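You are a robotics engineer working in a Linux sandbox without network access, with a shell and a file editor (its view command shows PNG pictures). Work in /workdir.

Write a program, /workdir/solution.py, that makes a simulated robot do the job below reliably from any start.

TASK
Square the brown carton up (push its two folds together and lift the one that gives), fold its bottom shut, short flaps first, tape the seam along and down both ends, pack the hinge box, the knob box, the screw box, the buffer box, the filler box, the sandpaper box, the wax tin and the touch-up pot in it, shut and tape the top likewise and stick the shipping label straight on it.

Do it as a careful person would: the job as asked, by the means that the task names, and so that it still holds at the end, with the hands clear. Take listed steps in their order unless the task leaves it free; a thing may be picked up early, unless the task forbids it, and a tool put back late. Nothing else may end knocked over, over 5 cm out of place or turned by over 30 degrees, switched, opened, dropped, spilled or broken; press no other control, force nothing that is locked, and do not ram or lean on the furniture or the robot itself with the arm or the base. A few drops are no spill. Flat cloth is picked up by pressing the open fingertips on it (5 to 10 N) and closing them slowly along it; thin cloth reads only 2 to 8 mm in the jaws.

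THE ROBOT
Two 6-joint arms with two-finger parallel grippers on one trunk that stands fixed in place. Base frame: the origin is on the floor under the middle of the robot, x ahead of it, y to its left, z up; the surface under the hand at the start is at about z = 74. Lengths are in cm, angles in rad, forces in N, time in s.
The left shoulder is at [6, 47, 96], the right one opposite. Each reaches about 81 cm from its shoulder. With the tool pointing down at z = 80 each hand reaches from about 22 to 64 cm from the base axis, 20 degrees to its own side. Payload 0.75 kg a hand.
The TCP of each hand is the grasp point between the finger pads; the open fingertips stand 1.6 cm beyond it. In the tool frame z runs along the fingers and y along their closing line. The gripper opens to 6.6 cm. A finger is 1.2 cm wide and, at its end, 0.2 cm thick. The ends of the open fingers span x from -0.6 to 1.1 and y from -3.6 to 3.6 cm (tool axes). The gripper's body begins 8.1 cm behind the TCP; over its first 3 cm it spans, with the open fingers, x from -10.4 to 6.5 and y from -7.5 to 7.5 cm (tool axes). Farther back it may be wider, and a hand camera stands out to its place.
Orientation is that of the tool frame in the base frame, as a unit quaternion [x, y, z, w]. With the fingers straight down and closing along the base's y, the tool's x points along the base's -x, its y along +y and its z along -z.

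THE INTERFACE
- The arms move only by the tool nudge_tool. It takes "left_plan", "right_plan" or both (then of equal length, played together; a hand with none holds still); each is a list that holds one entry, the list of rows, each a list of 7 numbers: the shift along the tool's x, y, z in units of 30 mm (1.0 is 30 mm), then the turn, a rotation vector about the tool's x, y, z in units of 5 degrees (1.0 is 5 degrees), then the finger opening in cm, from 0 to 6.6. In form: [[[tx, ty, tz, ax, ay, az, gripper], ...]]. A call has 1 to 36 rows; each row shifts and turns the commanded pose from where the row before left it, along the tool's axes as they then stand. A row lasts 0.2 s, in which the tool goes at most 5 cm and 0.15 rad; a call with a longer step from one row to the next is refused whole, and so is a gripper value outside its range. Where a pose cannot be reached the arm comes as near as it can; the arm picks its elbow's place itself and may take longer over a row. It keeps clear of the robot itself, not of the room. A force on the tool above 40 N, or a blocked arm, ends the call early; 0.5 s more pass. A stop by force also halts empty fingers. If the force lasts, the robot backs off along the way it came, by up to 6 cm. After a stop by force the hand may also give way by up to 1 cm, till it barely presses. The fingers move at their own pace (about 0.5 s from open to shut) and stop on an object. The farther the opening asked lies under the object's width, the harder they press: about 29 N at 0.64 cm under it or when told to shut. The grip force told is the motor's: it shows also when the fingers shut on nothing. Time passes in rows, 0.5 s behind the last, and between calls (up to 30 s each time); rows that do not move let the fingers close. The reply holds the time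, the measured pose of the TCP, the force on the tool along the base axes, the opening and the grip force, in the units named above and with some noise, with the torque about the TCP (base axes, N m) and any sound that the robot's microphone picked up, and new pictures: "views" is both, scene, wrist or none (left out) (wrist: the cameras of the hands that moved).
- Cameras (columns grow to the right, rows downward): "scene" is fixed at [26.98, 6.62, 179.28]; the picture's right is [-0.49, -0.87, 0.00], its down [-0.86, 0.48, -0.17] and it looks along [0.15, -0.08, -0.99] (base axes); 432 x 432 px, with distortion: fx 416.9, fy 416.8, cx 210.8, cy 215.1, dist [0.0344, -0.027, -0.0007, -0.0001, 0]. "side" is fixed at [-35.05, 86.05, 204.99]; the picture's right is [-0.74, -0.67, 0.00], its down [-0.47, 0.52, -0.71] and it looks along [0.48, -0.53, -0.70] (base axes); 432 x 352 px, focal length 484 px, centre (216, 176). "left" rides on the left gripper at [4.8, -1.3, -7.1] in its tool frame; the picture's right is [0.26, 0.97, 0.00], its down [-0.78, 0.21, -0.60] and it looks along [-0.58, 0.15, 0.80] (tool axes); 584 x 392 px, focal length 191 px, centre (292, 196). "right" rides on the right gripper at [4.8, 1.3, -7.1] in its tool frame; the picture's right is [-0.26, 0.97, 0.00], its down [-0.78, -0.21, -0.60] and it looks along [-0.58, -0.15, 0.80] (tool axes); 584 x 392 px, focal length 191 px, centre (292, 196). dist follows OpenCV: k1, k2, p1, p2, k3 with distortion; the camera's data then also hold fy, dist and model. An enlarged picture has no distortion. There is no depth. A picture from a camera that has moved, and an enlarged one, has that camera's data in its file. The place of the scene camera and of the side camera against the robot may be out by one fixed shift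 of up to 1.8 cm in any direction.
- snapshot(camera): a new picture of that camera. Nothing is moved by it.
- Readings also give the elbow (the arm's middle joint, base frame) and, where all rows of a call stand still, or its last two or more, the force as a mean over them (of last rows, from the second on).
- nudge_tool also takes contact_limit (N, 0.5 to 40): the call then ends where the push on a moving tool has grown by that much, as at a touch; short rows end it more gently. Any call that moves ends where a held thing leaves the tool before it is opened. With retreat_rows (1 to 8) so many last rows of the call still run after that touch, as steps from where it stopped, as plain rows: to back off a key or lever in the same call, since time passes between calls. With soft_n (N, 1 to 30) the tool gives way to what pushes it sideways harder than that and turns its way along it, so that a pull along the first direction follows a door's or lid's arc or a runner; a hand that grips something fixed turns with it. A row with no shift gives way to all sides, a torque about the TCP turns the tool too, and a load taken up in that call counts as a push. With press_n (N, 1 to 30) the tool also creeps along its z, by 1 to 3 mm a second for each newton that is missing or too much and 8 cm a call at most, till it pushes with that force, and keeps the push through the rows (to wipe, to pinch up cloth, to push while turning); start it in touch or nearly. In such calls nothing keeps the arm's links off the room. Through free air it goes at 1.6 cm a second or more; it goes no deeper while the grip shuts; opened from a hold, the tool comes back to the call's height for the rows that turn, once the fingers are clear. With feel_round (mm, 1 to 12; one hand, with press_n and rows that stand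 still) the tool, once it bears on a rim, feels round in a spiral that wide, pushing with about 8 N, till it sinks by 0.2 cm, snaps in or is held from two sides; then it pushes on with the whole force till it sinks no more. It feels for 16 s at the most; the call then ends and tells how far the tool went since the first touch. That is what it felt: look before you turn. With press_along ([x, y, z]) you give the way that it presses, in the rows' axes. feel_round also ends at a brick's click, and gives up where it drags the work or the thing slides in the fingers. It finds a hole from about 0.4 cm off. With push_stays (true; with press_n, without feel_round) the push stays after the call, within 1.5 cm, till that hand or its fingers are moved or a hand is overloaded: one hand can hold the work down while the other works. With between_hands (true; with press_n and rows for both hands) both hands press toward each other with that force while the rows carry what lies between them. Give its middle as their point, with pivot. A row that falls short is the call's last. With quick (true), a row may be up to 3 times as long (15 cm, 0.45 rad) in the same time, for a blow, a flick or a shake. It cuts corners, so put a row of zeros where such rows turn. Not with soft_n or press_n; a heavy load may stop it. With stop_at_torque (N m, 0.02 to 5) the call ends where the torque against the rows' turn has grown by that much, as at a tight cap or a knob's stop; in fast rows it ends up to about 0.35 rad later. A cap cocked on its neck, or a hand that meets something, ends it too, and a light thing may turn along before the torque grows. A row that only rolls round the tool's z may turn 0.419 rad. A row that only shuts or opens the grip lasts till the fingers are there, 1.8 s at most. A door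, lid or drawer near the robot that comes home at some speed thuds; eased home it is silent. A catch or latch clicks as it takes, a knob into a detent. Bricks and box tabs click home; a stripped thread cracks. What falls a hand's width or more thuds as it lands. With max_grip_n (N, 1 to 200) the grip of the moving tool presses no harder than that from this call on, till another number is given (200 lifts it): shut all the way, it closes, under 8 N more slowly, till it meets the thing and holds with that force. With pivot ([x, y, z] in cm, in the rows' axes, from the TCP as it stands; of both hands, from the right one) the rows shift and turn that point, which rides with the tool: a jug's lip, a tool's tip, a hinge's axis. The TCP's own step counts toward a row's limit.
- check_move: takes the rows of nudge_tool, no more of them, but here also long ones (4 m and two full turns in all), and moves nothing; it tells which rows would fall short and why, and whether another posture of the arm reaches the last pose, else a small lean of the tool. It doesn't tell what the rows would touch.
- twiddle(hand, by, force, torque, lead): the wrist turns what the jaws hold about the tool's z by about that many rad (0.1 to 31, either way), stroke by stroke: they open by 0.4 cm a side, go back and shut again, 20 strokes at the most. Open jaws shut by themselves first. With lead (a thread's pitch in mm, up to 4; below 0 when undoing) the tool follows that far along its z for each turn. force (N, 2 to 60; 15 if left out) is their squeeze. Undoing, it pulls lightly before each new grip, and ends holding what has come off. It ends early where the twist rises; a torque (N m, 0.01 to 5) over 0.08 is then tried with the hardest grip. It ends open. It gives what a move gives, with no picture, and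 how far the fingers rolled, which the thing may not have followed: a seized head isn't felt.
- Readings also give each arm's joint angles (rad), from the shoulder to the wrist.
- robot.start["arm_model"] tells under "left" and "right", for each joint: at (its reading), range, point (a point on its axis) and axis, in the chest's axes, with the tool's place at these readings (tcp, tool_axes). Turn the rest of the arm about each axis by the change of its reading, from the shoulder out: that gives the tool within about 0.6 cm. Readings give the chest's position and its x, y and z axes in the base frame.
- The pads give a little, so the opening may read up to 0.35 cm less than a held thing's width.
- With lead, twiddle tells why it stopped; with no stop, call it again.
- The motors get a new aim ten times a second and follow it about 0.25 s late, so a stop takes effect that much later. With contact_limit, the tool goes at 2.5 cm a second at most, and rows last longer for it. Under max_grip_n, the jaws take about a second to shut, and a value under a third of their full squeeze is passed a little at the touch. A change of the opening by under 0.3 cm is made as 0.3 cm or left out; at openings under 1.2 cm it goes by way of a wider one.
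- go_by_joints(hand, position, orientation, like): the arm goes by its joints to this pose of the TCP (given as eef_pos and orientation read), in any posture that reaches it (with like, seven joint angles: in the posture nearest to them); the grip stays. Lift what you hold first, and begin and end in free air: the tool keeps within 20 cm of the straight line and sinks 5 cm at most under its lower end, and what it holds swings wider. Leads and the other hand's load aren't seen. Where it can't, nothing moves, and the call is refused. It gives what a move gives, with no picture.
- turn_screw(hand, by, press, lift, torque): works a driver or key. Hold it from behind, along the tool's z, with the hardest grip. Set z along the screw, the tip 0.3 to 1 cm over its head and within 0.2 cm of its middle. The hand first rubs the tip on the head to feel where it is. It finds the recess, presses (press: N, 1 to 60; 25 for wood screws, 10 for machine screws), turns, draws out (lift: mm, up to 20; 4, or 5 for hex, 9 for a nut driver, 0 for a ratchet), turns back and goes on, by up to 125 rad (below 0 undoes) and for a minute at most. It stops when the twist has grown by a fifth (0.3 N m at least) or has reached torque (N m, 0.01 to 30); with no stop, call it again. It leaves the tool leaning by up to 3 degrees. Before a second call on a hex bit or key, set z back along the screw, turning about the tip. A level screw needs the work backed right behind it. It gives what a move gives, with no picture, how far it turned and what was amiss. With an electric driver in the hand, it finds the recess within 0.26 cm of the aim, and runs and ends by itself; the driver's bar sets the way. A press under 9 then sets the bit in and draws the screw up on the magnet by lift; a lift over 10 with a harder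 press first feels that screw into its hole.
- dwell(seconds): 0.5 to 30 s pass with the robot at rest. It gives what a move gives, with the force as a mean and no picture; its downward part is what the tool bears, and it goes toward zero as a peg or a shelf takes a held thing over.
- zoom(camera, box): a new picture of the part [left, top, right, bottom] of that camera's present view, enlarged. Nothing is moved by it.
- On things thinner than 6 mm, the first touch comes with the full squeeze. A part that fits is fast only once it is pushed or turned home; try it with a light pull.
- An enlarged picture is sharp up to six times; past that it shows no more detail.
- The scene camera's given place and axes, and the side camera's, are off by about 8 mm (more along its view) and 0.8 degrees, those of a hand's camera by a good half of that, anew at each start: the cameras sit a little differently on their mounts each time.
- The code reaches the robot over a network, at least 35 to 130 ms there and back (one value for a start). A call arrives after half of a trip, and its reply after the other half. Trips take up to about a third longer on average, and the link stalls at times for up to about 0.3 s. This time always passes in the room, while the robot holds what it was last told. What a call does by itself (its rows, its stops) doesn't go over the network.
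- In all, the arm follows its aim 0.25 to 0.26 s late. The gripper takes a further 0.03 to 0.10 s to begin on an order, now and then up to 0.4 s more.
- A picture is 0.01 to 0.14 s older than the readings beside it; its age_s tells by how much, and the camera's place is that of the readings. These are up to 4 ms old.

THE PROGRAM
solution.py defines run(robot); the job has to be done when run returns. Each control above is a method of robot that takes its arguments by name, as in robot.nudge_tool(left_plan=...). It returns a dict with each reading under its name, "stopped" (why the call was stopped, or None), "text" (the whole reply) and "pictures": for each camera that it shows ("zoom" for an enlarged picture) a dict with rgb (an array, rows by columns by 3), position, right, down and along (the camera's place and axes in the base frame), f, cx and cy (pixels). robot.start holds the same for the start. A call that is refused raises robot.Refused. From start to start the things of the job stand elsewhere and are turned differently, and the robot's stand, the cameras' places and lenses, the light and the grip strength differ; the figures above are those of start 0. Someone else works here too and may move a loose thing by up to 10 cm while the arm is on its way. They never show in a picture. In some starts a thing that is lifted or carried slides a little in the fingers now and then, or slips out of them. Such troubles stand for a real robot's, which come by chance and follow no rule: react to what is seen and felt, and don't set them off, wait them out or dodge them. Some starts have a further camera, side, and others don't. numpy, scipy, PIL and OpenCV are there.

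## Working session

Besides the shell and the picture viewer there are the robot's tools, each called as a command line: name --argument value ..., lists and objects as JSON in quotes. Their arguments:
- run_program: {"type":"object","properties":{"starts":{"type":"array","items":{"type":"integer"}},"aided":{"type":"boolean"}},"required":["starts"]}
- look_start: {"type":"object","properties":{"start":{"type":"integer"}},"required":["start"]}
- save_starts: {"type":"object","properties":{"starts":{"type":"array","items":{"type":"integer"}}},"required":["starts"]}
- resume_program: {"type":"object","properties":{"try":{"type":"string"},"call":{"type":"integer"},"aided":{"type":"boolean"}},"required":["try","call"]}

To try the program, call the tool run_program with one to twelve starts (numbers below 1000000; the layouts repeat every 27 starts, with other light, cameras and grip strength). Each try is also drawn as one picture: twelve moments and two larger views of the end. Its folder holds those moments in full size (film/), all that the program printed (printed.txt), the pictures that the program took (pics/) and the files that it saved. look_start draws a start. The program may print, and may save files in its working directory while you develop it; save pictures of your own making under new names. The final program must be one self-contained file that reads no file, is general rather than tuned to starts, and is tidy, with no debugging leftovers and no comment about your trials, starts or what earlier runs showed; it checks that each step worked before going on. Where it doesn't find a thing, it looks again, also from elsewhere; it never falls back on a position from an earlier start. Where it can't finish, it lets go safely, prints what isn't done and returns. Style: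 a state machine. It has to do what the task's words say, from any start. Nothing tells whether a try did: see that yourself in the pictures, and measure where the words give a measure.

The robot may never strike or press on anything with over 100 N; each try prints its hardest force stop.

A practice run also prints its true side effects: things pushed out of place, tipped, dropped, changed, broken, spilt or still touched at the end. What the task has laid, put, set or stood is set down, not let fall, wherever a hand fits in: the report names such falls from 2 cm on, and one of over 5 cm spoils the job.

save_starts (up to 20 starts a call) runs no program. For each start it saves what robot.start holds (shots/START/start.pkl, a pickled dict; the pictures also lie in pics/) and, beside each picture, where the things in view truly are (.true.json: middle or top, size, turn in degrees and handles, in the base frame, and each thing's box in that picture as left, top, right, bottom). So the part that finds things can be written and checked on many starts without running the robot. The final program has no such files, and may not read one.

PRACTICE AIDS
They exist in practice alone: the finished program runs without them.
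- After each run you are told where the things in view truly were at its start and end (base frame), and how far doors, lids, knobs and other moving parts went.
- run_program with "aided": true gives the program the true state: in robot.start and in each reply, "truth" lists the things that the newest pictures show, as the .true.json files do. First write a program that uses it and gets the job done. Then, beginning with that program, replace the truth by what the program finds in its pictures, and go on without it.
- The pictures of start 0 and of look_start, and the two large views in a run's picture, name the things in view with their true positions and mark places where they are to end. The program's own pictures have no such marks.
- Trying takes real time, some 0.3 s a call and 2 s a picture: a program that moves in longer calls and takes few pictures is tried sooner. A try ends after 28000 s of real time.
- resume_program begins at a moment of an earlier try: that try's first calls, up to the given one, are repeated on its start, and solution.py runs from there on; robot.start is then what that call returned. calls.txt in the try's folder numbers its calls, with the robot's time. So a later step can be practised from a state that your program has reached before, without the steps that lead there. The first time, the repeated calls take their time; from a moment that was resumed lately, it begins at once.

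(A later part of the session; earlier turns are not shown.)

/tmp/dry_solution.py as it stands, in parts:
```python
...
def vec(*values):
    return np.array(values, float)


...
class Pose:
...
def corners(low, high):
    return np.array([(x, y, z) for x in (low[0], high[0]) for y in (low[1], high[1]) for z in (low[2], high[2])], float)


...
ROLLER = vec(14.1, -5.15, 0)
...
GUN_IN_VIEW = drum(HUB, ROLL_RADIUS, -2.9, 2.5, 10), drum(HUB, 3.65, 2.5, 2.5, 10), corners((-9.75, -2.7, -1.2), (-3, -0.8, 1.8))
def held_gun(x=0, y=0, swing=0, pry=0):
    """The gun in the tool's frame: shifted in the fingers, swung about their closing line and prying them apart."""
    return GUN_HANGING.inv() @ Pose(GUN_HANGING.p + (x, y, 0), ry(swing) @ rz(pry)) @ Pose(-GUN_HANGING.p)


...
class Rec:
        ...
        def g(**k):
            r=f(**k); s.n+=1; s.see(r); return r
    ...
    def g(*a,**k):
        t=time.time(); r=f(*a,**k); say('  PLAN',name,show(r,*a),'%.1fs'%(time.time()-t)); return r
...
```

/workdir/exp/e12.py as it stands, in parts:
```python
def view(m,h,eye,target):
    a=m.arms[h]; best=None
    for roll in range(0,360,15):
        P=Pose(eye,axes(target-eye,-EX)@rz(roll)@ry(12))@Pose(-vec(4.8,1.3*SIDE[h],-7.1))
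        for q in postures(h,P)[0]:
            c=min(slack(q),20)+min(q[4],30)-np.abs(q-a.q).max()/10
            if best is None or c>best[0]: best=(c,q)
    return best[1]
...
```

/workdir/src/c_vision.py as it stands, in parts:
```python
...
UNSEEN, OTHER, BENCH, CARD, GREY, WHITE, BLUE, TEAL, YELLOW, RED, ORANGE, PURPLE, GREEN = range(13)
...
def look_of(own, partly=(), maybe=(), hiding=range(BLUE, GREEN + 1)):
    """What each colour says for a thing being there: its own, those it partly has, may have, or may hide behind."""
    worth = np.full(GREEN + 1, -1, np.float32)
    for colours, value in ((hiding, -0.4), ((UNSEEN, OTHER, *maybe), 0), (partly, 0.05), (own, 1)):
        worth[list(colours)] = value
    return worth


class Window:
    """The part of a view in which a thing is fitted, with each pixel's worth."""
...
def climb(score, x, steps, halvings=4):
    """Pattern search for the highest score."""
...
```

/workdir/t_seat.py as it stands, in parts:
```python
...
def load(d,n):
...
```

```bash
cd /workdir; cat src/b_shapes.py; grep -n "def fit_held_gun" -A45 src/c_vision.py; cat t_seat.py t_seat2.py
```

```text
# ---------------------------------------------------------------- shapes

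LONG, WIDE, HIGH, FLAP = 12.15, 8.65, 5.05, 8.5
LABEL_LONG, LABEL_WIDE, FEEDER_HIGH = 5.7, 3.8, 7.5


class Block:
    """An upright or tilted box, for keeping clear of it."""

    def __init__(self, name, pose, half):
        self.name, self.pose, self.half = name, pose, np.array(half, float)
        self.low, self.high = pose.p - abs(pose.R) @ self.half, pose.p + abs(pose.R) @ self.half

    @classmethod
    def around(cls, name, pose, points):
        low, high = points.min(axis=0), points.max(axis=0)
        return cls(name, pose @ Pose((low + high) / 2), (high - low) / 2)

    def distance(self, points):
        out = self.excess((points - self.pose.p) @ self.pose.R)
        return np.linalg.norm(np.maximum(out, 0), axis=-1) + np.minimum(out.max(axis=-1), 0)

    def excess(self, local):
        return np.abs(local) - self.half


class Cylinder(Block):
    def excess(self, local):
        return np.stack([np.hypot(local[..., 0], local[..., 1]), np.abs(local[..., 2])], axis=-1) - self.half[[0, 2]]


def lofted(*sections):
    """Points on the skin of a body given by cross-sections (z, x low, x high, y low, y high)."""
    sections = np.array(sections, float)
    points = []
    for a, b in zip(sections, sections[1:]):
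        for z, x0, x1, y0, y1 in np.linspace(a, b, int(np.abs(b - a).max() / 1.2) + 2):
            points += [(x, y, z) for x in np.linspace(x0, x1, int((x1 - x0) / 1.3) + 2)
                       for y in np.linspace(y0, y1, int((y1 - y0) / 1.3) + 2)
                       if x in (x0, x1) or y in (y0, y1) or z == sections[0, 0]]
    return np.unique(np.round(points, 2), axis=0)


FINGER = lofted((TIP, -0.4, 0.9, 0, 0.15), (-4, -2.4, 2.6, 0.45, 2.4), (-5.5, -2.9, 2.9, 0.55, 2.6), (-7.5, -2, 2, 0.7, 2.6))
BODY = {"rail": lofted((-7.5, -2, 2, -7.6, 7.6), (-10.3, -2.4, 2.4, -7.6, 7.6)),
        "wrist": lofted((-8.8, -3.9, 3.2, -2.2, 2.2), (-13.6, -3.9, 3, -2.5, 2.5), (-22, -3, 3, -3, 3)),
        "housing": lofted((-9.7, -10.4, -10, -2.3, 2.3), (-11.4, -11.4, -4, -2.3, 2.3),
                          (-12.3, -11.8, -4, -2.3, 2.3), (-14.2, -8.2, -4, -2.3, 2.3)),
        "camera": lofted((-7, 3, 6.1, -2.4, 2.4), (-9.2, 3, 6.1, -2.4, 2.4))}


def fingers(opening):
    one = FINGER + EY * opening / 2
    return np.vstack([one, one * vec(1, -1, 1)])


@lru_cache
def hull(opening):
    """Points on the whole hand."""
    return np.vstack([fingers(opening), *BODY.values()])


def corners(low, high):
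    return np.array([(x, y, z) for x in (low[0], high[0]) for y in (low[1], high[1]) for z in (low[2], high[2])], float)


def patch(x0, x1, y0, y1):
    """Points that cover a level rectangle."""
    return np.array([(x, y, 0) for x in np.linspace(x0, x1, int((x1 - x0) / 1.5) + 2)
                     for y in np.linspace(y0, y1, int((y1 - y0) / 1.5) + 2)])


def drum(centre, radius, low, high, step=20):
    return np.array([centre + radius * rz(a)[:, 0] + z * EZ for a in range(0, 360, step) for z in (low, high)])


def flap_pose(top, end, side, degrees):
    """Frame on the hinge of the flap at an end or a side (-1 or 1): z along the flap, x out of its outer face."""
    hinge = Pose(vec(side * WIDE, end * LONG, 0.3 * abs(side)), rz(heading((side, end))))
    return top @ hinge @ Pose(R=ry(-degrees))


LYING, BOTTOM_UP, UPRIGHT = "lying", "bottom up", "upright"


class Carton:
    """The opened carton. `top` lies in the mouth that is worked on, z out of it, y along the seam, square to
    the long wall at +x. `flaps` are the angles at that mouth: the short ones at -y and +y, the long at -x and +x."""

    def __init__(self, stance, x, y, yaw, shear=0.0, *flaps):
        self.stance, self.shear, self.flaps = stance, shear, tuple(flaps or (0, 0, 0, 0))
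        self.values = vec(x, y, yaw, shear, *self.flaps)
        self.depth = 2 * HIGH + FLAP * (stance != UPRIGHT)
        self.foot = on_table(x, y, yaw)
        self.top = self.foot + EZ * (self.depth + 0.1 * (stance == UPRIGHT))
        if stance == LYING:
            self.top = self.foot @ Pose((-HIGH, 0, WIDE * (2 * cosd(shear) - 1)), ry(-90))

    def folded(self, *flaps):
        return Carton(self.stance, *self.values[:4], *flaps)

    def sheared(self, shear, turned=0):
        """The carton lying on the same spot, sheared so and turned by so much."""
        x, y, _ = self.foot @ vec(0, 2 * WIDE * (sind(self.shear) - sind(shear)), 0)
        return Carton(LYING, x, y, self.values[2] + turned, shear)

    def around(self):
        """Like cartons, shifted and turned about this one."""
        return [self] + [Carton(self.stance, *(self.values + np.r_[x, y, yaw, np.zeros(5)]))
                         for x, y in ((0, 0), (7, 0), (0, 7), (-7, 0), (0, -7)) for yaw in (-25, 25)]

    def panels(self):
        """The corners of the four walls and the four flaps."""
        back = np.array([(WIDE, -LONG, 0), (WIDE, LONG, 0)])
        front = back + 2 * WIDE * vec(-cosd(self.shear), sind(self.shear), 0)
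        edges = np.array([(front[0], back[0]), (back[1], front[1]), (front[1], front[0]), back])
        along = edges[:, 1] - edges[:, 0]
        inward = np.cross(EZ, along) / np.linalg.norm(along, axis=1, keepdims=True)
        angles = np.array(self.flaps)[:, None]
        hinges = edges + 0.3 * EZ * vec(0, 0, 1, 1)[:, None, None]
        tips = hinges + FLAP * (inward * sind(angles) + EZ * cosd(angles))[:, None]
        walls = np.concatenate([edges, edges - EZ * self.depth], axis=1)
        return self.top @ np.concatenate([walls, np.concatenate([hinges, tips], axis=1)])

    def shapes(self):
        panels = self.panels()
        return [*panels, *([panels[:2, 2:].reshape(-1, 3)] if self.stance == UPRIGHT else [])]

    def blocks(self):
        """The walls and flaps; while it stands open they are thickened outward, so that no hand slips through."""
        more = 0.65 * (self.stance == UPRIGHT and max(self.flaps[2:]) < 45)
        return [Block("carton", Pose((b + c) / 2, axes(c - a, b - a)) @ Pose(more * outward * EY),
                      (np.linalg.norm(b - a) / 2, 0.15 + more, np.linalg.norm(c - a) / 2))
                for (a, b, c, _), outward in zip(self.panels(), np.repeat((1, -1), 4))]

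    def points(self):
        u, v = np.mgrid[0:1:9j, 0:1:7j].reshape(2, -1, 1)
        return np.vstack([a + u * (b - a) + v * (c - a) for a, b, c, _ in self.panels()])


ROLLER = vec(14.1, -5.15, 0)
ROLL, ROLL_RADIUS = vec(3.85, 0.7, 0), 5.3
GUN_HIGH = 2.9
GUN_HANGING = Pose((-5.1, -1.7, -1.35), axes((0.735, 0, -0.68), EX))
GUN = np.vstack([drum(ROLL, ROLL_RADIUS, -2.9, 2.5), drum(ROLL, ROLL_RADIUS, -1, 1), drum(ROLLER, 1.2, -2.6, 2.6),
                 [vec(x, -1.7 + y, z) for x in np.arange(-15, -1.5, 1.2) for y in (-1.1, 1.1) for z in (-1.7, 1.7)]])
HUB = ROLL + vec(-0.75, 0.1, 0.2)
GUN_IN_VIEW = drum(HUB, ROLL_RADIUS, -2.9, 2.5, 10), drum(HUB, 3.65, 2.5, 2.5, 10), corners((-9.75, -2.7, -1.2), (-3, -0.8, 1.8))


def held_gun(x=0, y=0, swing=0, pry=0):
    """The gun in the tool's frame: shifted in the fingers, swung about their closing line and prying them apart."""
    return GUN_HANGING.inv() @ Pose(GUN_HANGING.p + (x, y, 0), ry(swing) @ rz(pry)) @ Pose(-GUN_HANGING.p)
318:def fit_held_gun(view, last):
319-    """How the gun sits in the fingers of the hand that took this view (see held_gun), and how well that matches."""
320-    tool = view.arm.pose
321-    view.pose = tool @ view.seat @ view.arm.mount
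322-    whole, red = (Window(view, look_of(colours, hiding=()), tool @ held_gun() @ np.vstack(GUN_IN_VIEW), 1)
323-                  for colours in ([RED, ORANGE, CARD], [RED]))
324-
325-    def score(x):
326-        roll, hub, handle = (tool @ held_gun(*x) @ part for part in GUN_IN_VIEW)
327-        return (whole.score([roll, handle]) + red.score([hub, handle])) / red.weight - 300 * (x[0] ** 2 + x[1] ** 2)
328-
329-    seat = climb(score, last, (0.3, 0.2, 2, 2), 3)[1]
330-    own, _, _, area, _, _ = red.tally([tool @ held_gun(*seat) @ part for part in GUN_IN_VIEW[1:]])
331-    return seat, own / max(area, 1)
332-
333-
334-def seeming_rise(views, thing):
335-    """By how much the thing seems to stand above the bench."""
336-    def model(x):
337-        return [(on_table(*x[:3]) + EZ * x[3]) @ shape for shape in thing.shapes]
338-
339-    return fit(views, thing.look, model, [(*thing.pose.p[:2], thing.yaw, 0)], (0.5, 0.5, 0, 0.5), most=10)[0][3]
340-
341-
342-# ---------------------------------------------------------------- things
343-
344-class Thing:
345-    """Something on the bench, made of convex shapes; it is sought by a patch of its own colour at `mark`."""
346-
347-    def __init__(self, name, look, shapes, mark, patch, yaws, steps=(1, 1, 12)):
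348-        self.name, self.look, self.shapes, self.yaws, self.steps = name, look, shapes, yaws, steps
349-        self.mark, self.patch = vec(*mark), patch
350-        self.pose = None
351-
352-    @property
353-    def yaw(self):
354-        return heading(self.pose.R[:, 0])
355-
356-    def blocks(self):
357-        return [(Block if len(shape) <= 8 else Cylinder).around(self.name, self.pose, shape) for shape in self.shapes]
358-
359-
360-class Item(Thing):
361-    """One of the goods; its frame lies in the middle of its underside, with x along its length."""
362-
363-    def __init__(self, name, colour, size, round_=False):
import sys,os,glob,json,pickle,types,time
src=''.join(open('src/'+f).read() for f in ('a_base.py','b_shapes.py','c_vision.py','d_plan.py'))
exec(src)
m=types.ModuleType('devmod'); sys.modules['devmod']=m; vars(m).update({k:v for k,v in globals().items() if isinstance(v,type)})
np.set_printoptions(precision=1,suppress=True,linewidth=200)
from PIL import Image
rows=pickle.load(open('/tmp/tape_rows.pkl','rb'))
def guns(d):
    out=[]; f=open('runs/'+d+'/views.pkl','rb')
    while 1:
        try: t=pickle.load(f)
        except EOFError: return out
        if t[0]=='gun' and not t[3][0].any(): out.append(t)
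def load(d,n):
    t=guns(d)[n-1]; v=t[2][0]; rgb=cv2.imdecode(v.rgb,1)
    P=sorted(glob.glob('runs/'+d+'/pics/*_right.png'),key=lambda p:int(os.path.basename(p).split('_')[0]))
    k=next(k for k,p in enumerate(P) if int(os.path.basename(p).split('_')[0])>=t[1] and np.array_equal(np.array(Image.open(p).convert('RGB')),rgb))
    yaw=None; c=0
    for l in open('runs/'+d+'/log.txt'):
        if 'CARTON' in l: yaw=float(re.search(r'\[(.*?)\]',l)[1].split()[2])
        if l.startswith('STATE tape'):
            c+=1
            if c==n: break
    out=[]
    for r in rows:
        if r['d']==d and r['n']==n and r['true'][1]>-15 and (r['k']!='S' or r['cm'] in(0,6,12,18,23)):
            p=P[k+r['i']]; j=json.load(open(p[:-4]+'.json')); u=copy(v); u.rgb=np.array(Image.open(p).convert('RGB')); u.develop(); u.rgb=None
            R=rz(-yaw)@axes(np.array(j['along']),np.array(j['right']))@v.seat.R.T
            out.append((r,u,R))
    return out
if __name__=='__main__':
    S=[('098_start327',1),('098_start331',1),('098_start331',2),('098_start350',1),('095_start165',2),('093_start161',2),('095_start179',1),('098_start348',2),('098_start346',1),('098_start346',2),('098_start343',1),('098_start339',1),('098_start338',2),('098_start330',1),('095_start163',1),('095_start164',1),('095_start167',2),('095_start174',1),('095_start177',1),('093_start153',2),('093_start144',1),('093_start158',1)]
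    D={}
    for s in S:
        L=load(*s); N=[x for x in L if x[0]['k']=='N']; D[s]=N[::max(1,len(N)//4)]+[x for x in L if x[0]['k']=='S'][:5]+[x for x in L if x[0]['k']=='F'][1:5:2]
    pickle.dump(D,open('/tmp/seat_data.pkl','wb')); print(sum(map(len,D.values())))
from t_seat import *
import multiprocessing as mp
D=pickle.load(open('/tmp/seat_data.pkl','rb'))
def hg(x,y,swing,pry,z=0): return GUN_HANGING.inv() @ Pose(GUN_HANGING.p + (x, y, z), ry(swing) @ rz(pry)) @ Pose(-GUN_HANGING.p)
def fitv(view,last,px,py,pz,couple):
    tool=Pose(); view.pose=view.seat@view.arm.mount
    whole, red = (Window(view, look_of(colours, hiding=()), held_gun() @ np.vstack(GUN_IN_VIEW), 1) for colours in ([RED, ORANGE, CARD], [RED]))
    def real(u): return vec(u[0],u[1],u[2]+couple*u[0],u[3],u[4])
    def score(u):
        x=real(u); roll, hub, handle = (hg(*x) @ part for part in GUN_IN_VIEW)
        return (whole.score([roll, handle]) + red.score([hub, handle])) / red.weight - px*x[0]**2-py*x[1]**2-pz*x[4]**2
    u=climb(score,last,(.5,.2,2,2,.4*(pz<1e4)),3)[1]
    return u,real(u)
def one(a):
    key,V=a; last=np.zeros(5); out=[]
    for r,v,R in D[key]:
        last,x=fitv(v,last,*V)
        e=r['true']-r['est']-R@(hg(*x)@ROLLER-held_gun(*r['seat'])@ROLLER); out.append(np.r_[e,x])
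    return np.array(out)
if __name__=='__main__':
    K=list(D)
    def rep(name,E):
        bad=np.vstack(E[:8])[:,:3]; good=np.vstack(E[8:])[:,:3]
        print(name,'bad mean',bad.mean(0),'sd',bad.std(0),'max',np.abs(bad-good.mean(0)).max(0),'| good mean',good.mean(0),'sd',good.std(0),flush=True)
    np.set_printoptions(precision=2)
    rep('logged',[np.array([r['true']-r['est'] for r,v,R in D[k]]) for k in K])
    with mp.Pool(2) as P:
        for V in eval(sys.argv[1]):
            E=P.map(one,[(k,V) for k in K]); rep(V,E)
            if len(sys.argv)>2:
                for k,e in zip(K,E): print(k,' '.join('%s%g(%.1f,%.1f|%.1f)'%(r['k'],r['cm'],x[0],x[2],x[3]) for (r,_,_),x in zip(D[k],e)))
```

```bash
cd /workdir; grep -n "class Window" -A62 src/c_vision.py; grep -n "^def climb" -A22 src/*.py
cat > t_seat3.py <<'E'
from t_seat import *
import multiprocessing as mp
D=pickle.load(open('/tmp/seat_data.pkl','rb'))
def fitv(view,last,px,py,couple,x0,x1,mode):
    tool=Pose(); view.pose=view.seat@view.arm.mount
    ext=np.vstack([held_gun()@np.vstack(GUN_IN_VIEW),held_gun(3,0,6)@np.vstack(GUN_IN_VIEW)]) if mode&1 else held_gun()@np.vstack(GUN_IN_VIEW)
    whole, red = (Window(view, look_of(colours, hiding=()), ext, 1) for colours in ([RED, ORANGE, CARD], [RED]))
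    def real(u): return vec(u[0],u[1],u[2]+couple*u[0],u[3])
    def score(u):
        x=real(u); g=held_gun(*x)
        roll, hub = (g @ part for part in GUN_IN_VIEW[:2])
        handle=g@corners((x0-x[0], -2.7, -1.2), (x1, -0.8, 1.8))
        return (whole.score([roll, handle]) + red.score([hub, handle])) / red.weight - px*x[0]**2-py*x[1]**2
    u=climb(score,last,(.5,.2,2,2),3)[1]
    return u,real(u)
def one(a):
    key,V=a; last=np.zeros(4); out=[]
    for r,v,R in D[key]:
        last,x=fitv(v,last,*V)
        e=r['true']-r['est']-R@(held_gun(*x)@ROLLER-held_gun(*r['seat'])@ROLLER); out.append(np.r_[e,x])
    return np.array(out)
if __name__=='__main__':
    K=list(D)
    def rep(name,E):
        bad=np.vstack(E[:8])[:,:3]; good=np.vstack(E[8:])[:,:3]
        print(name,'bad mean',bad.mean(0),'sd',bad.std(0),'max',np.abs(bad-good.mean(0)).max(0),'| good mean',good.mean(0),'sd',good.std(0),flush=True)
    np.set_printoptions(precision=2)
    rep('logged',[np.array([r['true']-r['est'] for r,v,R in D[k]]) for k in K])
    with mp.Pool(2) as P:
        for V in eval(sys.argv[1]):
            E=P.map(one,[(k,V) for k in K]); rep(V,E)
            if len(sys.argv)>2:
                for k,e in zip(K,E): print(k,' '.join('%s%g(%.1f,%.1f|%.1f)'%(r['k'],r['cm'],x[0],x[2],x[3]) for (r,_,_),x in zip(D[k],e)))
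E
time OMP_NUM_THREADS=1 python3 t_seat3.py "[(300,300,0,-9.75,-3,0),(300,300,2,-9.75,-3,1),(60,300,2,-9.75,-3,1),(10,300,2,-9.75,-3,1),(60,300,0,-9.75,-3,1),(60,300,2,-9.75,-1,1)]"
```

```text
166:class Window:
167-    """The part of a view in which a thing is fitted, with each pixel's worth."""
168-
169-    def __init__(self, view, look, points, margin):
170-        self.view, self.margin = view, margin
171-        local = view.local(points)
172-        self.range = np.linalg.norm(local.mean(axis=0))
173-        pixels = view.pixels(np.c_[local[:, :2], np.maximum(local[:, 2], 1)])
174-        border = margin * view.f / max(local[:, 2].mean(), 8)
175-        size = view.colours.shape[::-1]
176-        self.low = np.clip(pixels.min(axis=0) - border, 0, size).astype(int)
177-        high = np.clip(pixels.max(axis=0) + border, 0, size).astype(int)
178-        self.worth = look[view.colours[self.low[1]:high[1], self.low[0]:high[0]]] * (local[:, 2].max() > 3)
179-        self.own = (self.worth == 1).sum()
180-        self.zoom = 1
181-        if self.own and max(self.worth.shape) < 110:
182-            self.zoom = 2
183-            self.worth = cv2.resize(self.worth, None, fx=2, fy=2)
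184-        self.weight = min(1, self.range / 25) / self.zoom ** 2
185-
186-    def draw(self, shapes):
187-        """The outline of convex shapes, each given by its corners."""
188-        mask = np.zeros(self.worth.shape, np.uint8)
189-        for shape in shapes:
190-            local = self.view.local(shape)
191-            front = local[:, 2] > 1
192-            if not front.all():
193-                a, b = local[front][:, None], local[~front][None]
194-                local = np.vstack([local[front], (a + (b - a) * (1 - a[..., 2:]) / (b - a)[..., 2:]).reshape(-1, 3)])
195-            if len(local):
196-                pixels = (self.view.pixels(local) - self.low + 0.5) * self.zoom - 0.5
197-                cv2.fillConvexPoly(mask, cv2.convexHull(np.int32(pixels * 16)), 1, shift=4)
198-        return mask
199-
200-    def score(self, shapes):
201-        mask = self.draw(shapes)
202-        return self.weight * cv2.mean(self.worth, mask)[0] * cv2.countNonZero(mask)
203-
204-    def tally(self, shapes):
205-        """Inside the outline: own, alien, telling and all pixels; in a ring round it: own and telling pixels."""
206-        mask = self.draw(shapes)
207-        reach = int(self.margin / 2 * self.zoom * self.view.f / self.range)
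208-        inside, ring = self.worth[mask > 0], self.worth[cv2.dilate(mask, np.ones((2 * reach + 1,) * 2)) > mask]
209-        return self.weight * vec((inside > 0.5).sum(), (inside < -0.3).sum(), (inside != 0).sum(), len(inside),
210-                                 (ring > 0.5).sum(), (ring != 0).sum())
211-
212-
213-def climb(score, x, steps, halvings=4):
214-    """Pattern search for the highest score."""
215-    x, best, steps = np.array(x, float), score(x), np.diag(np.array(steps, float))
216-    for _ in range(halvings + 1):
217-        for _ in range(12):
218-            before = x
219-            for step in steps[steps.any(axis=1)]:
220-                for trial in (x + step, x - step):
221-                    value = score(trial)
222-                    if value > best:
223-                        x, best = trial, value
224-                        break
225-            if x is before:
226-                break
227-            value = score(2 * x - before)
228-            if value > best:
src/c_vision.py:213:def climb(score, x, steps, halvings=4):
src/c_vision.py-214-    """Pattern search for the highest score."""
src/c_vision.py-215-    x, best, steps = np.array(x, float), score(x), np.diag(np.array(steps, float))
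src/c_vision.py-216-    for _ in range(halvings + 1):
src/c_vision.py-217-        for _ in range(12):
src/c_vision.py-218-            before = x
src/c_vision.py-219-            for step in steps[steps.any(axis=1)]:
src/c_vision.py-220-                for trial in (x + step, x - step):
src/c_vision.py-221-                    value = score(trial)
src/c_vision.py-222-                    if value > best:
src/c_vision.py-223-                        x, best = trial, value
src/c_vision.py-224-                        break
src/c_vision.py-225-            if x is before:
src/c_vision.py-226-                break
src/c_vision.py-227-            value = score(2 * x - before)
src/c_vision.py-228-            if value > best:
src/c_vision.py-229-                x, best = 2 * x - before, value
src/c_vision.py-230-        steps = steps / 2
src/c_vision.py-231-    return best, x
src/c_vision.py-232-
src/c_vision.py-233-
src/c_vision.py-234-def fit(views, look, model, starts, steps, margin=3.0, most=6, prior=lambda x: 0):
src/c_vision.py-235-    """Fits model(x), a list of convex shapes, to the views; returns x and how well it matches, 1 at best."""
logged bad mean [ 0.8  -0.99 -1.32] sd [1.49 0.99 0.96] max [4.68 3.39 3.38] | good mean [ 0.09 -0.69 -0.18] sd [0.52 0.73 0.37]
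(300, 300, 0, -9.75, -3, 0) bad mean [-0.18 -0.16 -0.42] sd [1.34 0.64 0.58] max [7.43 2.04 1.83] | good mean [-0.2  -0.37  0.11] sd [0.46 0.63 0.22]
(300, 300, 2, -9.75, -3, 1) bad mean [-0.24 -0.16 -0.43] sd [1.31 0.64 0.61] max [7.43 1.99 1.95] | good mean [-0.2  -0.37  0.11] sd [0.43 0.64 0.23]
(60, 300, 2, -9.75, -3, 1) bad mean [-0.21 -0.13 -0.38] sd [1.34 0.63 0.63] max [7.69 2.07 2.05] | good mean [-0.22 -0.36  0.1 ] sd [0.46 0.65 0.23]
(10, 300, 2, -9.75, -3, 1) bad mean [-0.27 -0.09 -0.36] sd [1.38 0.58 0.62] max [8.22 1.68 2.06] | good mean [-0.22 -0.36  0.11] sd [0.46 0.65 0.23]
(60, 300, 0, -9.75, -3, 1) bad mean [-0.27 -0.08 -0.36] sd [1.35 0.59 0.57] max [7.84 1.69 1.73] | good mean [-0.21 -0.37  0.12] sd [0.46 0.63 0.23]
(60, 300, 2, -9.75, -1, 1) bad mean [-0.15 -0.34 -0.59] sd [1.3  0.69 0.73] max [4.83 2.25 2.3 ] | good mean [-0.21 -0.47 -0.02] sd [0.68 0.65 0.3 ]
real	0m15.610s
user	0m27.572s
sys	0m0.229s
```

```bash
cd /workdir; OMP_NUM_THREADS=1 python3 t_seat3.py "[(300,300,2,-9.75,-3,1),(60,300,0,-9.75,-3,1)]" v | cut -c1-260
```

```text
logged bad mean [ 0.8  -0.99 -1.32] sd [1.49 0.99 0.96] max [4.68 3.39 3.38] | good mean [ 0.09 -0.69 -0.18] sd [0.52 0.73 0.37]
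(300, 300, 2, -9.75, -3, 1) bad mean [-0.24 -0.16 -0.43] sd [1.31 0.64 0.61] max [7.43 1.99 1.95] | good mean [-0.2  -0.37  0.11] sd [0.43 0.64 0.23]
('098_start327', 1) N0(0.3,-0.0|-0.1) N0(0.3,-0.0|0.7) N1(0.4,-0.1|1.4) N2(0.4,-0.6|1.6) S0(0.1,-0.5|2.2) S6(0.1,-0.4|2.5) S12(-0.0,-0.2|2.5) S18(-0.2,-0.2|2.4) S23(-1.1,-0.1|2.4) F1(-5.4,-1.2|2.1) F1(-7.6,-1.5|2.5)
('098_start331', 1) N0(0.2,-0.4|0.5) N0(-0.1,-0.3|1.1) N0(-0.7,-0.4|1.5) N3(-1.3,-0.3|1.9) S0(1.0,-0.4|2.1)
('098_start331', 2) N0(0.6,-0.9|0.5) N0(1.1,-0.7|1.2) N0(1.3,-0.4|1.9) N3(1.3,-0.6|1.9) S0(1.4,-0.9|2.1) S6(0.6,-1.7|1.4) S6(0.6,-1.8|1.3) S6(-0.2,-1.4|1.5) S6(-0.1,-1.3|1.6)
('098_start350', 1) N0(0.9,-0.6|-0.2) N0(0.9,-0.3|0.3) N1(1.3,-0.9|0.4) N3(1.5,-0.9|0.5) N2(1.1,-0.5|0.9) S0(0.4,-0.7|1.1) S6(0.2,-0.7|1.1) S12(-0.2,-0.5|1.2) S18(-0.8,-0.3|1.2) S23(-0.6,-0.2|1.2) F1(-1.2,0.1|1.2)
('095_start165', 2) N0(-0.2,-0.1|0.4) N0(0.1,-0.1|0.7) N1(-0.2,-0.1|1.1) N3(0.2,-0.3|1.2) N2(-0.5,-0.1|1.6) S0(0.1,-0.6|1.6)
('093_start161', 2) N0(0.1,-0.6|0.1) N1(0.0,-0.8|0.1) N2(0.2,-0.8|0.1) N3(0.1,-0.7|0.1) S0(-0.1,-0.3|0.3) S6(-0.5,-0.2|0.2) S12(-0.3,-0.1|0.2) S18(-0.6,-0.2|0.2) S23(-0.7,0.0|0.2) F1(-1.3,0.2|0.2)
('095_start179', 1) N0(0.9,-1.6|-1.0) N1(0.7,-1.5|-0.8) N2(0.8,-1.5|-0.8) N3(0.7,-1.5|-0.8) S0(-0.0,-1.2|-0.3) S6(-0.1,-1.1|-0.4) S12(-0.6,-1.0|-0.4) S18(-0.8,-1.1|-0.5) S23(-1.3,-0.7|-0.3) F1(-1.4,0.1|-0.2) F3(-1.5,-0.0|-0.2)
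('098_start348', 2) N0(-0.1,0.6|0.3) N0(0.3,0.3|0.6) N0(-0.1,0.3|0.6) N1(-0.7,0.7|0.8) N3(-0.3,0.7|0.8) N3(0.1,0.4|0.8) S0(-0.6,0.5|0.9) S6(-0.1,0.3|0.9) S12(-0.8,0.7|0.9) S18(-1.0,0.3|0.9) S23(-1.7,0.5|0.9) F1(-1.5,-0.2|1.1) F3(-1.9,0.0|1.1)
('098_start346', 1) N0(0.0,0.1|-0.2) N0(-0.0,-0.0|-0.1) N0(0.1,0.2|0.0) N1(-0.0,-0.2|0.3) S0(-0.4,0.1|0.4) S6(-0.0,0.0|0.4) S12(-0.3,0.0|0.4) S18(-0.3,0.2|0.4) S23(-0.6,0.2|0.4) F1(-1.4,-0.2|0.4) F3(-0.6,0.2|0.4)
('098_start346', 2) N0(-0.3,0.2|0.0) N1(-0.3,0.3|0.1) N2(-0.4,0.1|0.1) N3(-0.4,0.3|0.1) S0(-0.4,0.1|0.1) S6(-0.4,0.1|0.0) S12(-0.4,0.2|0.0) S18(-0.3,0.3|0.0) S23(-0.2,0.3|0.0) F1(-0.5,0.0|0.0) F3(-0.8,0.1|0.0)
('098_start343', 1) N0(0.9,0.0|-0.1) N0(0.7,0.2|0.1) N0(0.6,0.1|0.2) N0(0.5,0.1|0.4) N1(0.7,0.1|0.4) N2(0.4,0.1|0.4) N3(0.6,0.0|0.4) S0(0.4,0.1|0.5) S6(0.4,0.2|0.5) S12(0.3,0.0|0.4) S18(0.3,0.1|0.4) S23(-0.3,0.1|0.4) F1(-0.6,-0.2|0.6) F3(-0.7,-0.3|0.6)
('098_start339', 1) N0(0.8,-0.0|0.2) N0(-0.2,0.1|0.4) N0(-0.4,0.1|0.5) N1(-0.4,0.0|0.5) S0(-0.6,0.5|0.9) S0(-0.7,0.4|0.9) S6(-0.3,0.4|0.8) S12(0.1,0.5|0.9) S18(0.1,0.4|0.9) F1(-1.3,-0.2|0.9) F3(-1.4,0.0|0.9)
('098_start338', 2) N0(-0.3,-0.0|0.1) N1(-0.1,-0.1|0.2) N2(-0.3,-0.1|0.2) N3(-0.5,-0.1|0.2) S0(-0.3,-0.2|0.3) S6(-0.3,-0.0|0.3) S12(-0.5,0.0|0.3) S18(-0.5,0.1|0.3) S23(-0.5,0.2|0.4) F1(-1.1,-0.4|0.9) F3(-0.8,-0.0|0.6)
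('098_start330', 1) N0(0.1,-0.1|-0.2) N0(-0.2,0.1|0.4) N0(-0.4,0.0|0.4) N2(-0.2,0.0|0.4) N2(-0.2,0.0|0.5) S0(-0.1,-0.2|0.9) S6(-0.1,0.3|1.1) S12(-0.2,0.1|1.1) S18(-0.2,0.1|1.1) S23(-0.3,0.2|1.1) F1(-0.9,-0.1|1.1) F3(-1.1,0.1|1.1)
('095_start163', 1) N0(-0.1,0.5|0.2) N0(-0.2,0.5|0.3) N1(-0.3,0.5|0.3) N2(-0.1,0.5|0.4) N3(-0.2,0.5|0.4) S0(-0.3,0.6|0.4) S6(0.0,0.4|0.4) S12(-0.3,0.4|0.4) S18(-0.2,0.4|0.4) S23(-0.3,0.3|0.4) F1(-0.4,-0.0|0.5) F3(-0.4,0.0|0.5)
('095_start164', 1) N0(0.1,-0.5|-0.2) N1(0.2,-0.6|-0.2) N2(0.2,-0.5|-0.2) N3(0.3,-0.5|-0.2) S0(-0.1,-0.2|-0.1) S6(-0.1,-0.1|-0.1) S12(-0.2,-0.1|-0.1) S18(-0.2,-0.2|-0.1) S23(-0.0,-0.1|-0.1) F1(-0.7,-0.0|-0.1) F3(-0.9,-0.0|-0.2)
('095_start167', 2) N0(0.3,-0.0|0.0) N1(0.2,0.2|0.1) N2(0.1,0.2|0.1) N3(0.1,0.2|0.1) S0(0.1,-0.0|0.1) S6(-0.2,0.1|0.0) S12(-0.2,0.0|0.0) S18(-0.3,0.1|0.0) S23(-1.0,0.2|0.0) F1(-1.1,0.0|0.0) F3(-1.1,0.1|0.0)
('095_start174', 1) N0(0.3,0.2|0.3) N1(0.1,0.4|0.3) N2(0.0,0.4|0.3) N3(-0.2,0.2|0.3) S0(-0.0,0.4|0.4) S6(0.0,0.3|0.4) S12(-0.1,0.3|0.4) S18(-0.2,0.5|0.4) S23(-0.7,0.4|0.2) F1(-1.1,0.1|0.2) F3(-1.1,0.1|0.2)
('095_start177', 1) N0(-0.4,-0.2|0.0) N0(-0.3,-0.2|0.1) N0(-0.1,-0.0|0.1) N1(-0.1,-0.3|0.1) N2(-0.0,-0.2|0.1) N3(-0.0,-0.2|0.1) S0(-0.0,-0.0|0.1) S6(-0.3,-0.2|0.0) S12(-0.5,-0.1|0.1) S18(-0.2,0.2|0.1) S23(-0.3,0.3|0.1) F1(-0.2,0.2|0.1) F3(-0.2,0.1|0.1)
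('093_start153', 2) N0(0.6,0.3|0.4) N1(0.3,0.5|0.5) N2(0.4,0.5|0.5) N3(0.4,0.4|0.5) S0(0.2,0.4|0.5) S6(0.1,0.4|0.5) S12(0.3,0.5|0.5) S18(0.1,0.3|0.5) S23(-0.6,0.3|0.4) F1(-0.9,-0.2|0.5) F3(-0.8,-0.3|0.5)
('093_start144', 1) N0(0.4,0.0|-0.5) N1(0.2,0.2|-0.4) N2(0.3,0.1|-0.4) N3(0.3,0.3|-0.3) S0(-0.0,0.2|-0.3) S6(-0.0,0.2|-0.3) S12(-0.4,0.3|-0.3) S18(-0.5,0.2|-0.3) S23(-0.8,0.2|-0.3) F1(-0.6,0.1|-0.2)
('093_start158', 1) N0(0.2,-0.2|-0.4) N1(0.3,-0.4|-0.4) N2(0.1,-0.1|-0.2) N3(0.2,-0.1|-0.2) S0(-0.1,0.1|-0.1) S6(-0.5,0.0|-0.1) S12(-0.2,0.0|-0.1) S18(-0.5,0.0|-0.1) S23(-0.4,0.3|-0.1) F1(-0.5,0.3|-0.1) F3(-0.1,0.4|-0.1)
(60, 300, 0, -9.75, -3, 1) bad mean [-0.27 -0.08 -0.36] sd [1.35 0.59 0.57] max [7.84 1.69 1.73] | good mean [-0.21 -0.37  0.12] sd [0.46 0.63 0.23]
('098_start327', 1) N0(0.3,-0.0|-0.1) N0(0.2,-0.0|0.7) N1(0.2,0.0|1.4) N2(0.3,-0.5|1.7) S0(0.9,-0.3|2.4) S6(0.5,-0.4|2.6) S12(0.1,-0.1|2.6) S18(-0.1,-0.0|2.6) S23(-0.6,0.0|2.6) F1(-6.0,-1.3|2.3) F1(-8.0,-1.6|2.8)
('098_start331', 1) N0(0.2,-0.4|0.5) N0(-0.2,-0.4|1.1) N0(-0.7,-0.4|1.5) N3(1.0,-0.4|1.9) S0(1.0,-0.3|2.2)
('098_start331', 2) N0(0.9,-1.1|0.4) N0(-0.3,-0.4|1.4) N0(1.5,-0.6|1.8) N3(1.6,-0.6|1.9) S0(1.5,-0.9|2.1) S6(0.4,-1.5|1.6) S6(-0.1,-1.5|1.6) S6(-0.3,-1.2|1.8) S6(-0.4,-1.2|1.8)
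('098_start350', 1) N0(0.8,-0.4|-0.2) N0(0.8,-0.2|0.3) N1(1.0,-0.8|0.5) N3(1.6,-0.7|0.7) N2(0.6,-0.5|0.9) S0(0.2,-0.7|1.2) S6(-0.4,-0.5|1.2) S12(-0.4,-0.4|1.2) S18(-0.9,-0.3|1.2) S23(-0.6,-0.2|1.2) F1(-1.0,0.1|1.3)
('095_start165', 2) N0(-0.3,-0.0|0.4) N0(-0.1,-0.0|0.8) N1(-0.1,-0.1|1.1) N3(0.2,-0.4|1.2) N2(-0.1,-0.1|1.6) S0(-0.4,-0.1|1.9)
('093_start161', 2) N0(0.2,-0.7|0.1) N1(-0.0,-0.8|0.1) N2(0.2,-0.8|0.1) N3(0.2,-0.7|0.1) S0(-0.3,-0.4|0.2) S6(-0.5,-0.2|0.2) S12(-0.3,-0.2|0.2) S18(-0.5,-0.2|0.2) S23(-0.5,0.1|0.3) F1(-1.4,-0.0|0.3)
('095_start179', 1) N0(0.7,-1.1|-0.8) N1(0.5,-0.9|-0.7) N2(0.5,-1.0|-0.7) N3(0.5,-1.0|-0.7) S0(-0.0,-1.1|-0.3) S6(-0.1,-1.1|-0.4) S12(-0.6,-1.0|-0.4) S18(-0.8,-1.1|-0.5) S23(-1.3,-0.7|-0.3) F1(-1.5,-0.1|-0.2) F3(-1.6,-0.1|-0.2)
('098_start348', 2) N0(-0.1,0.6|0.3) N0(0.3,0.3|0.6) N0(-0.1,0.3|0.6) N1(-0.7,0.8|0.9) N3(-0.7,0.8|0.9) N3(-0.3,0.6|0.8) S0(-0.6,0.5|0.9) S6(-0.1,0.5|1.0) S12(-0.6,0.8|1.0) S18(-0.5,0.3|1.0) S23(-1.4,0.5|1.0) F1(-2.0,-0.2|1.0) F3(-2.0,0.1|1.0)
('098_start346', 1) N0(0.1,0.1|-0.2) N0(0.0,-0.0|-0.1) N0(0.1,0.2|0.0) N1(-0.1,-0.2|0.3) S0(-0.3,0.1|0.4) S6(0.1,-0.0|0.4) S12(-0.2,-0.0|0.4) S18(-0.2,0.2|0.4) S23(-0.6,0.2|0.4) F1(-0.9,-0.1|0.4) F3(-1.2,-0.0|0.5)
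('098_start346', 2) N0(-0.3,0.2|0.0) N1(-0.3,0.3|0.1) N2(-0.4,0.1|0.1) N3(-0.4,0.2|0.1) S0(-0.5,0.3|0.2) S6(-0.5,0.2|0.1) S12(-0.4,0.2|0.0) S18(-0.3,0.3|0.0) S23(-0.2,0.3|0.0) F1(-0.5,0.0|0.0) F3(-0.8,0.1|0.0)
('098_start343', 1) N0(0.9,0.0|-0.1) N0(0.8,0.1|0.1) N0(0.6,0.2|0.2) N0(0.8,-0.1|0.2) N1(0.6,0.2|0.4) N2(0.3,0.2|0.4) N3(0.6,0.1|0.4) S0(0.3,0.0|0.4) S6(0.4,0.2|0.5) S12(0.3,0.0|0.4) S18(0.3,0.1|0.4) S23(-0.3,0.1|0.4) F1(-0.7,-0.2|0.6) F3(-0.8,-0.3|0.6)
('098_start339', 1) N0(0.8,-0.0|0.2) N0(-0.1,0.2|0.5) N0(-0.5,0.2|0.5) N1(-0.3,0.2|0.6) S0(-0.6,0.5|0.9) S0(-0.7,0.4|0.9) S6(-0.3,0.4|0.9) S12(-0.1,0.4|0.9) S18(-0.5,0.4|0.9) F1(-1.2,-0.2|0.9) F3(-1.4,0.0|0.9)
('098_start338', 2) N0(-0.2,-0.2|0.0) N1(-0.4,0.0|0.2) N2(-0.5,0.1|0.2) N3(-0.5,-0.1|0.2) S0(-0.8,0.1|0.4) S6(-0.5,0.1|0.4) S12(-0.4,0.0|0.3) S18(-0.4,0.2|0.4) S23(-0.4,0.2|0.4) F1(-1.0,-0.0|0.5) F3(-0.7,0.1|0.5)
('098_start330', 1) N0(0.2,-0.1|-0.2) N0(-0.1,-0.0|0.3) N0(-0.4,0.0|0.4) N2(-0.1,-0.1|0.3) N2(-0.0,-0.2|0.4) S0(-0.1,-0.1|0.9) S6(0.0,0.4|1.2) S12(-0.2,-0.0|1.1) S18(-0.3,0.0|1.1) S23(-0.8,0.2|1.1) F1(-1.7,-0.3|1.1) F3(-1.3,-0.0|1.1)
('095_start163', 1) N0(-0.1,0.5|0.2) N0(-0.1,0.5|0.3) N1(-0.3,0.5|0.3) N2(-0.1,0.5|0.4) N3(-0.2,0.5|0.4) S0(-0.2,0.6|0.4) S6(-0.0,0.5|0.4) S12(-0.3,0.5|0.4) S18(-0.3,0.4|0.4) S23(-0.4,0.4|0.4) F1(-0.4,0.1|0.4) F3(-0.3,0.1|0.5)
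('095_start164', 1) N0(0.1,-0.5|-0.2) N1(0.2,-0.6|-0.2) N2(0.2,-0.5|-0.2) N3(0.3,-0.5|-0.2) S0(-0.1,-0.2|-0.1) S6(-0.1,-0.1|-0.1) S12(-0.2,-0.1|-0.1) S18(-0.2,-0.2|-0.1) S23(-0.0,-0.1|-0.1) F1(-0.7,0.1|-0.2) F3(-0.8,-0.0|-0.2)
('095_start167', 2) N0(0.3,-0.0|0.0) N1(0.3,0.1|0.0) N2(0.2,0.0|0.0) N3(0.3,0.0|0.0) S0(0.1,0.1|0.1) S6(-0.3,0.2|0.1) S12(-0.3,0.1|0.0) S18(-0.3,0.1|0.0) S23(-1.0,0.2|0.0) F1(-1.1,0.0|0.0) F3(-1.1,0.1|0.0)
('095_start174', 1) N0(0.2,0.2|0.3) N1(0.1,0.4|0.3) N2(0.1,0.4|0.4) N3(-0.1,0.3|0.4) S0(-0.0,0.4|0.4) S6(0.0,0.3|0.4) S12(-0.1,0.3|0.4) S18(-0.2,0.5|0.4) S23(-0.6,0.4|0.2) F1(-1.1,0.1|0.2) F3(-1.2,0.1|0.2)
('095_start177', 1) N0(-0.4,-0.2|0.0) N0(-0.0,-0.2|0.1) N0(0.1,0.1|0.2) N1(0.1,-0.1|0.2) N2(-0.1,0.0|0.2) N3(0.1,0.0|0.2) S0(-0.0,-0.1|0.1) S6(-0.3,-0.2|0.0) S12(-0.5,-0.1|0.1) S18(-0.2,0.2|0.1) S23(-0.3,0.3|0.1) F1(-0.2,0.2|0.1) F3(-0.2,0.1|0.1)
('093_start153', 2) N0(0.7,0.2|0.4) N1(0.5,0.5|0.5) N2(0.4,0.4|0.4) N3(0.5,0.3|0.4) S0(0.3,0.4|0.6) S6(0.3,0.4|0.5) S12(0.3,0.5|0.5) S18(0.1,0.3|0.5) S23(-0.6,0.3|0.4) F1(-0.9,-0.2|0.5) F3(-0.8,-0.3|0.5)
('093_start144', 1) N0(0.3,0.2|-0.4) N1(0.2,0.2|-0.4) N2(0.3,0.1|-0.4) N3(0.4,0.3|-0.3) S0(-0.0,0.3|-0.2) S6(-0.0,0.2|-0.3) S12(-0.5,0.3|-0.3) S18(-0.5,0.3|-0.2) S23(-0.8,0.2|-0.3) F1(-0.6,0.1|-0.2)
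('093_start158', 1) N0(0.2,-0.2|-0.4) N1(0.3,-0.4|-0.4) N2(0.1,-0.1|-0.2) N3(0.1,-0.1|-0.2) S0(-0.1,0.1|-0.1) S6(-0.5,0.0|-0.1) S12(-0.4,0.1|-0.1) S18(-0.3,0.0|-0.1) S23(-0.3,0.3|-0.1) F1(-0.4,0.3|0.0) F3(-0.3,0.2|0.0)
```

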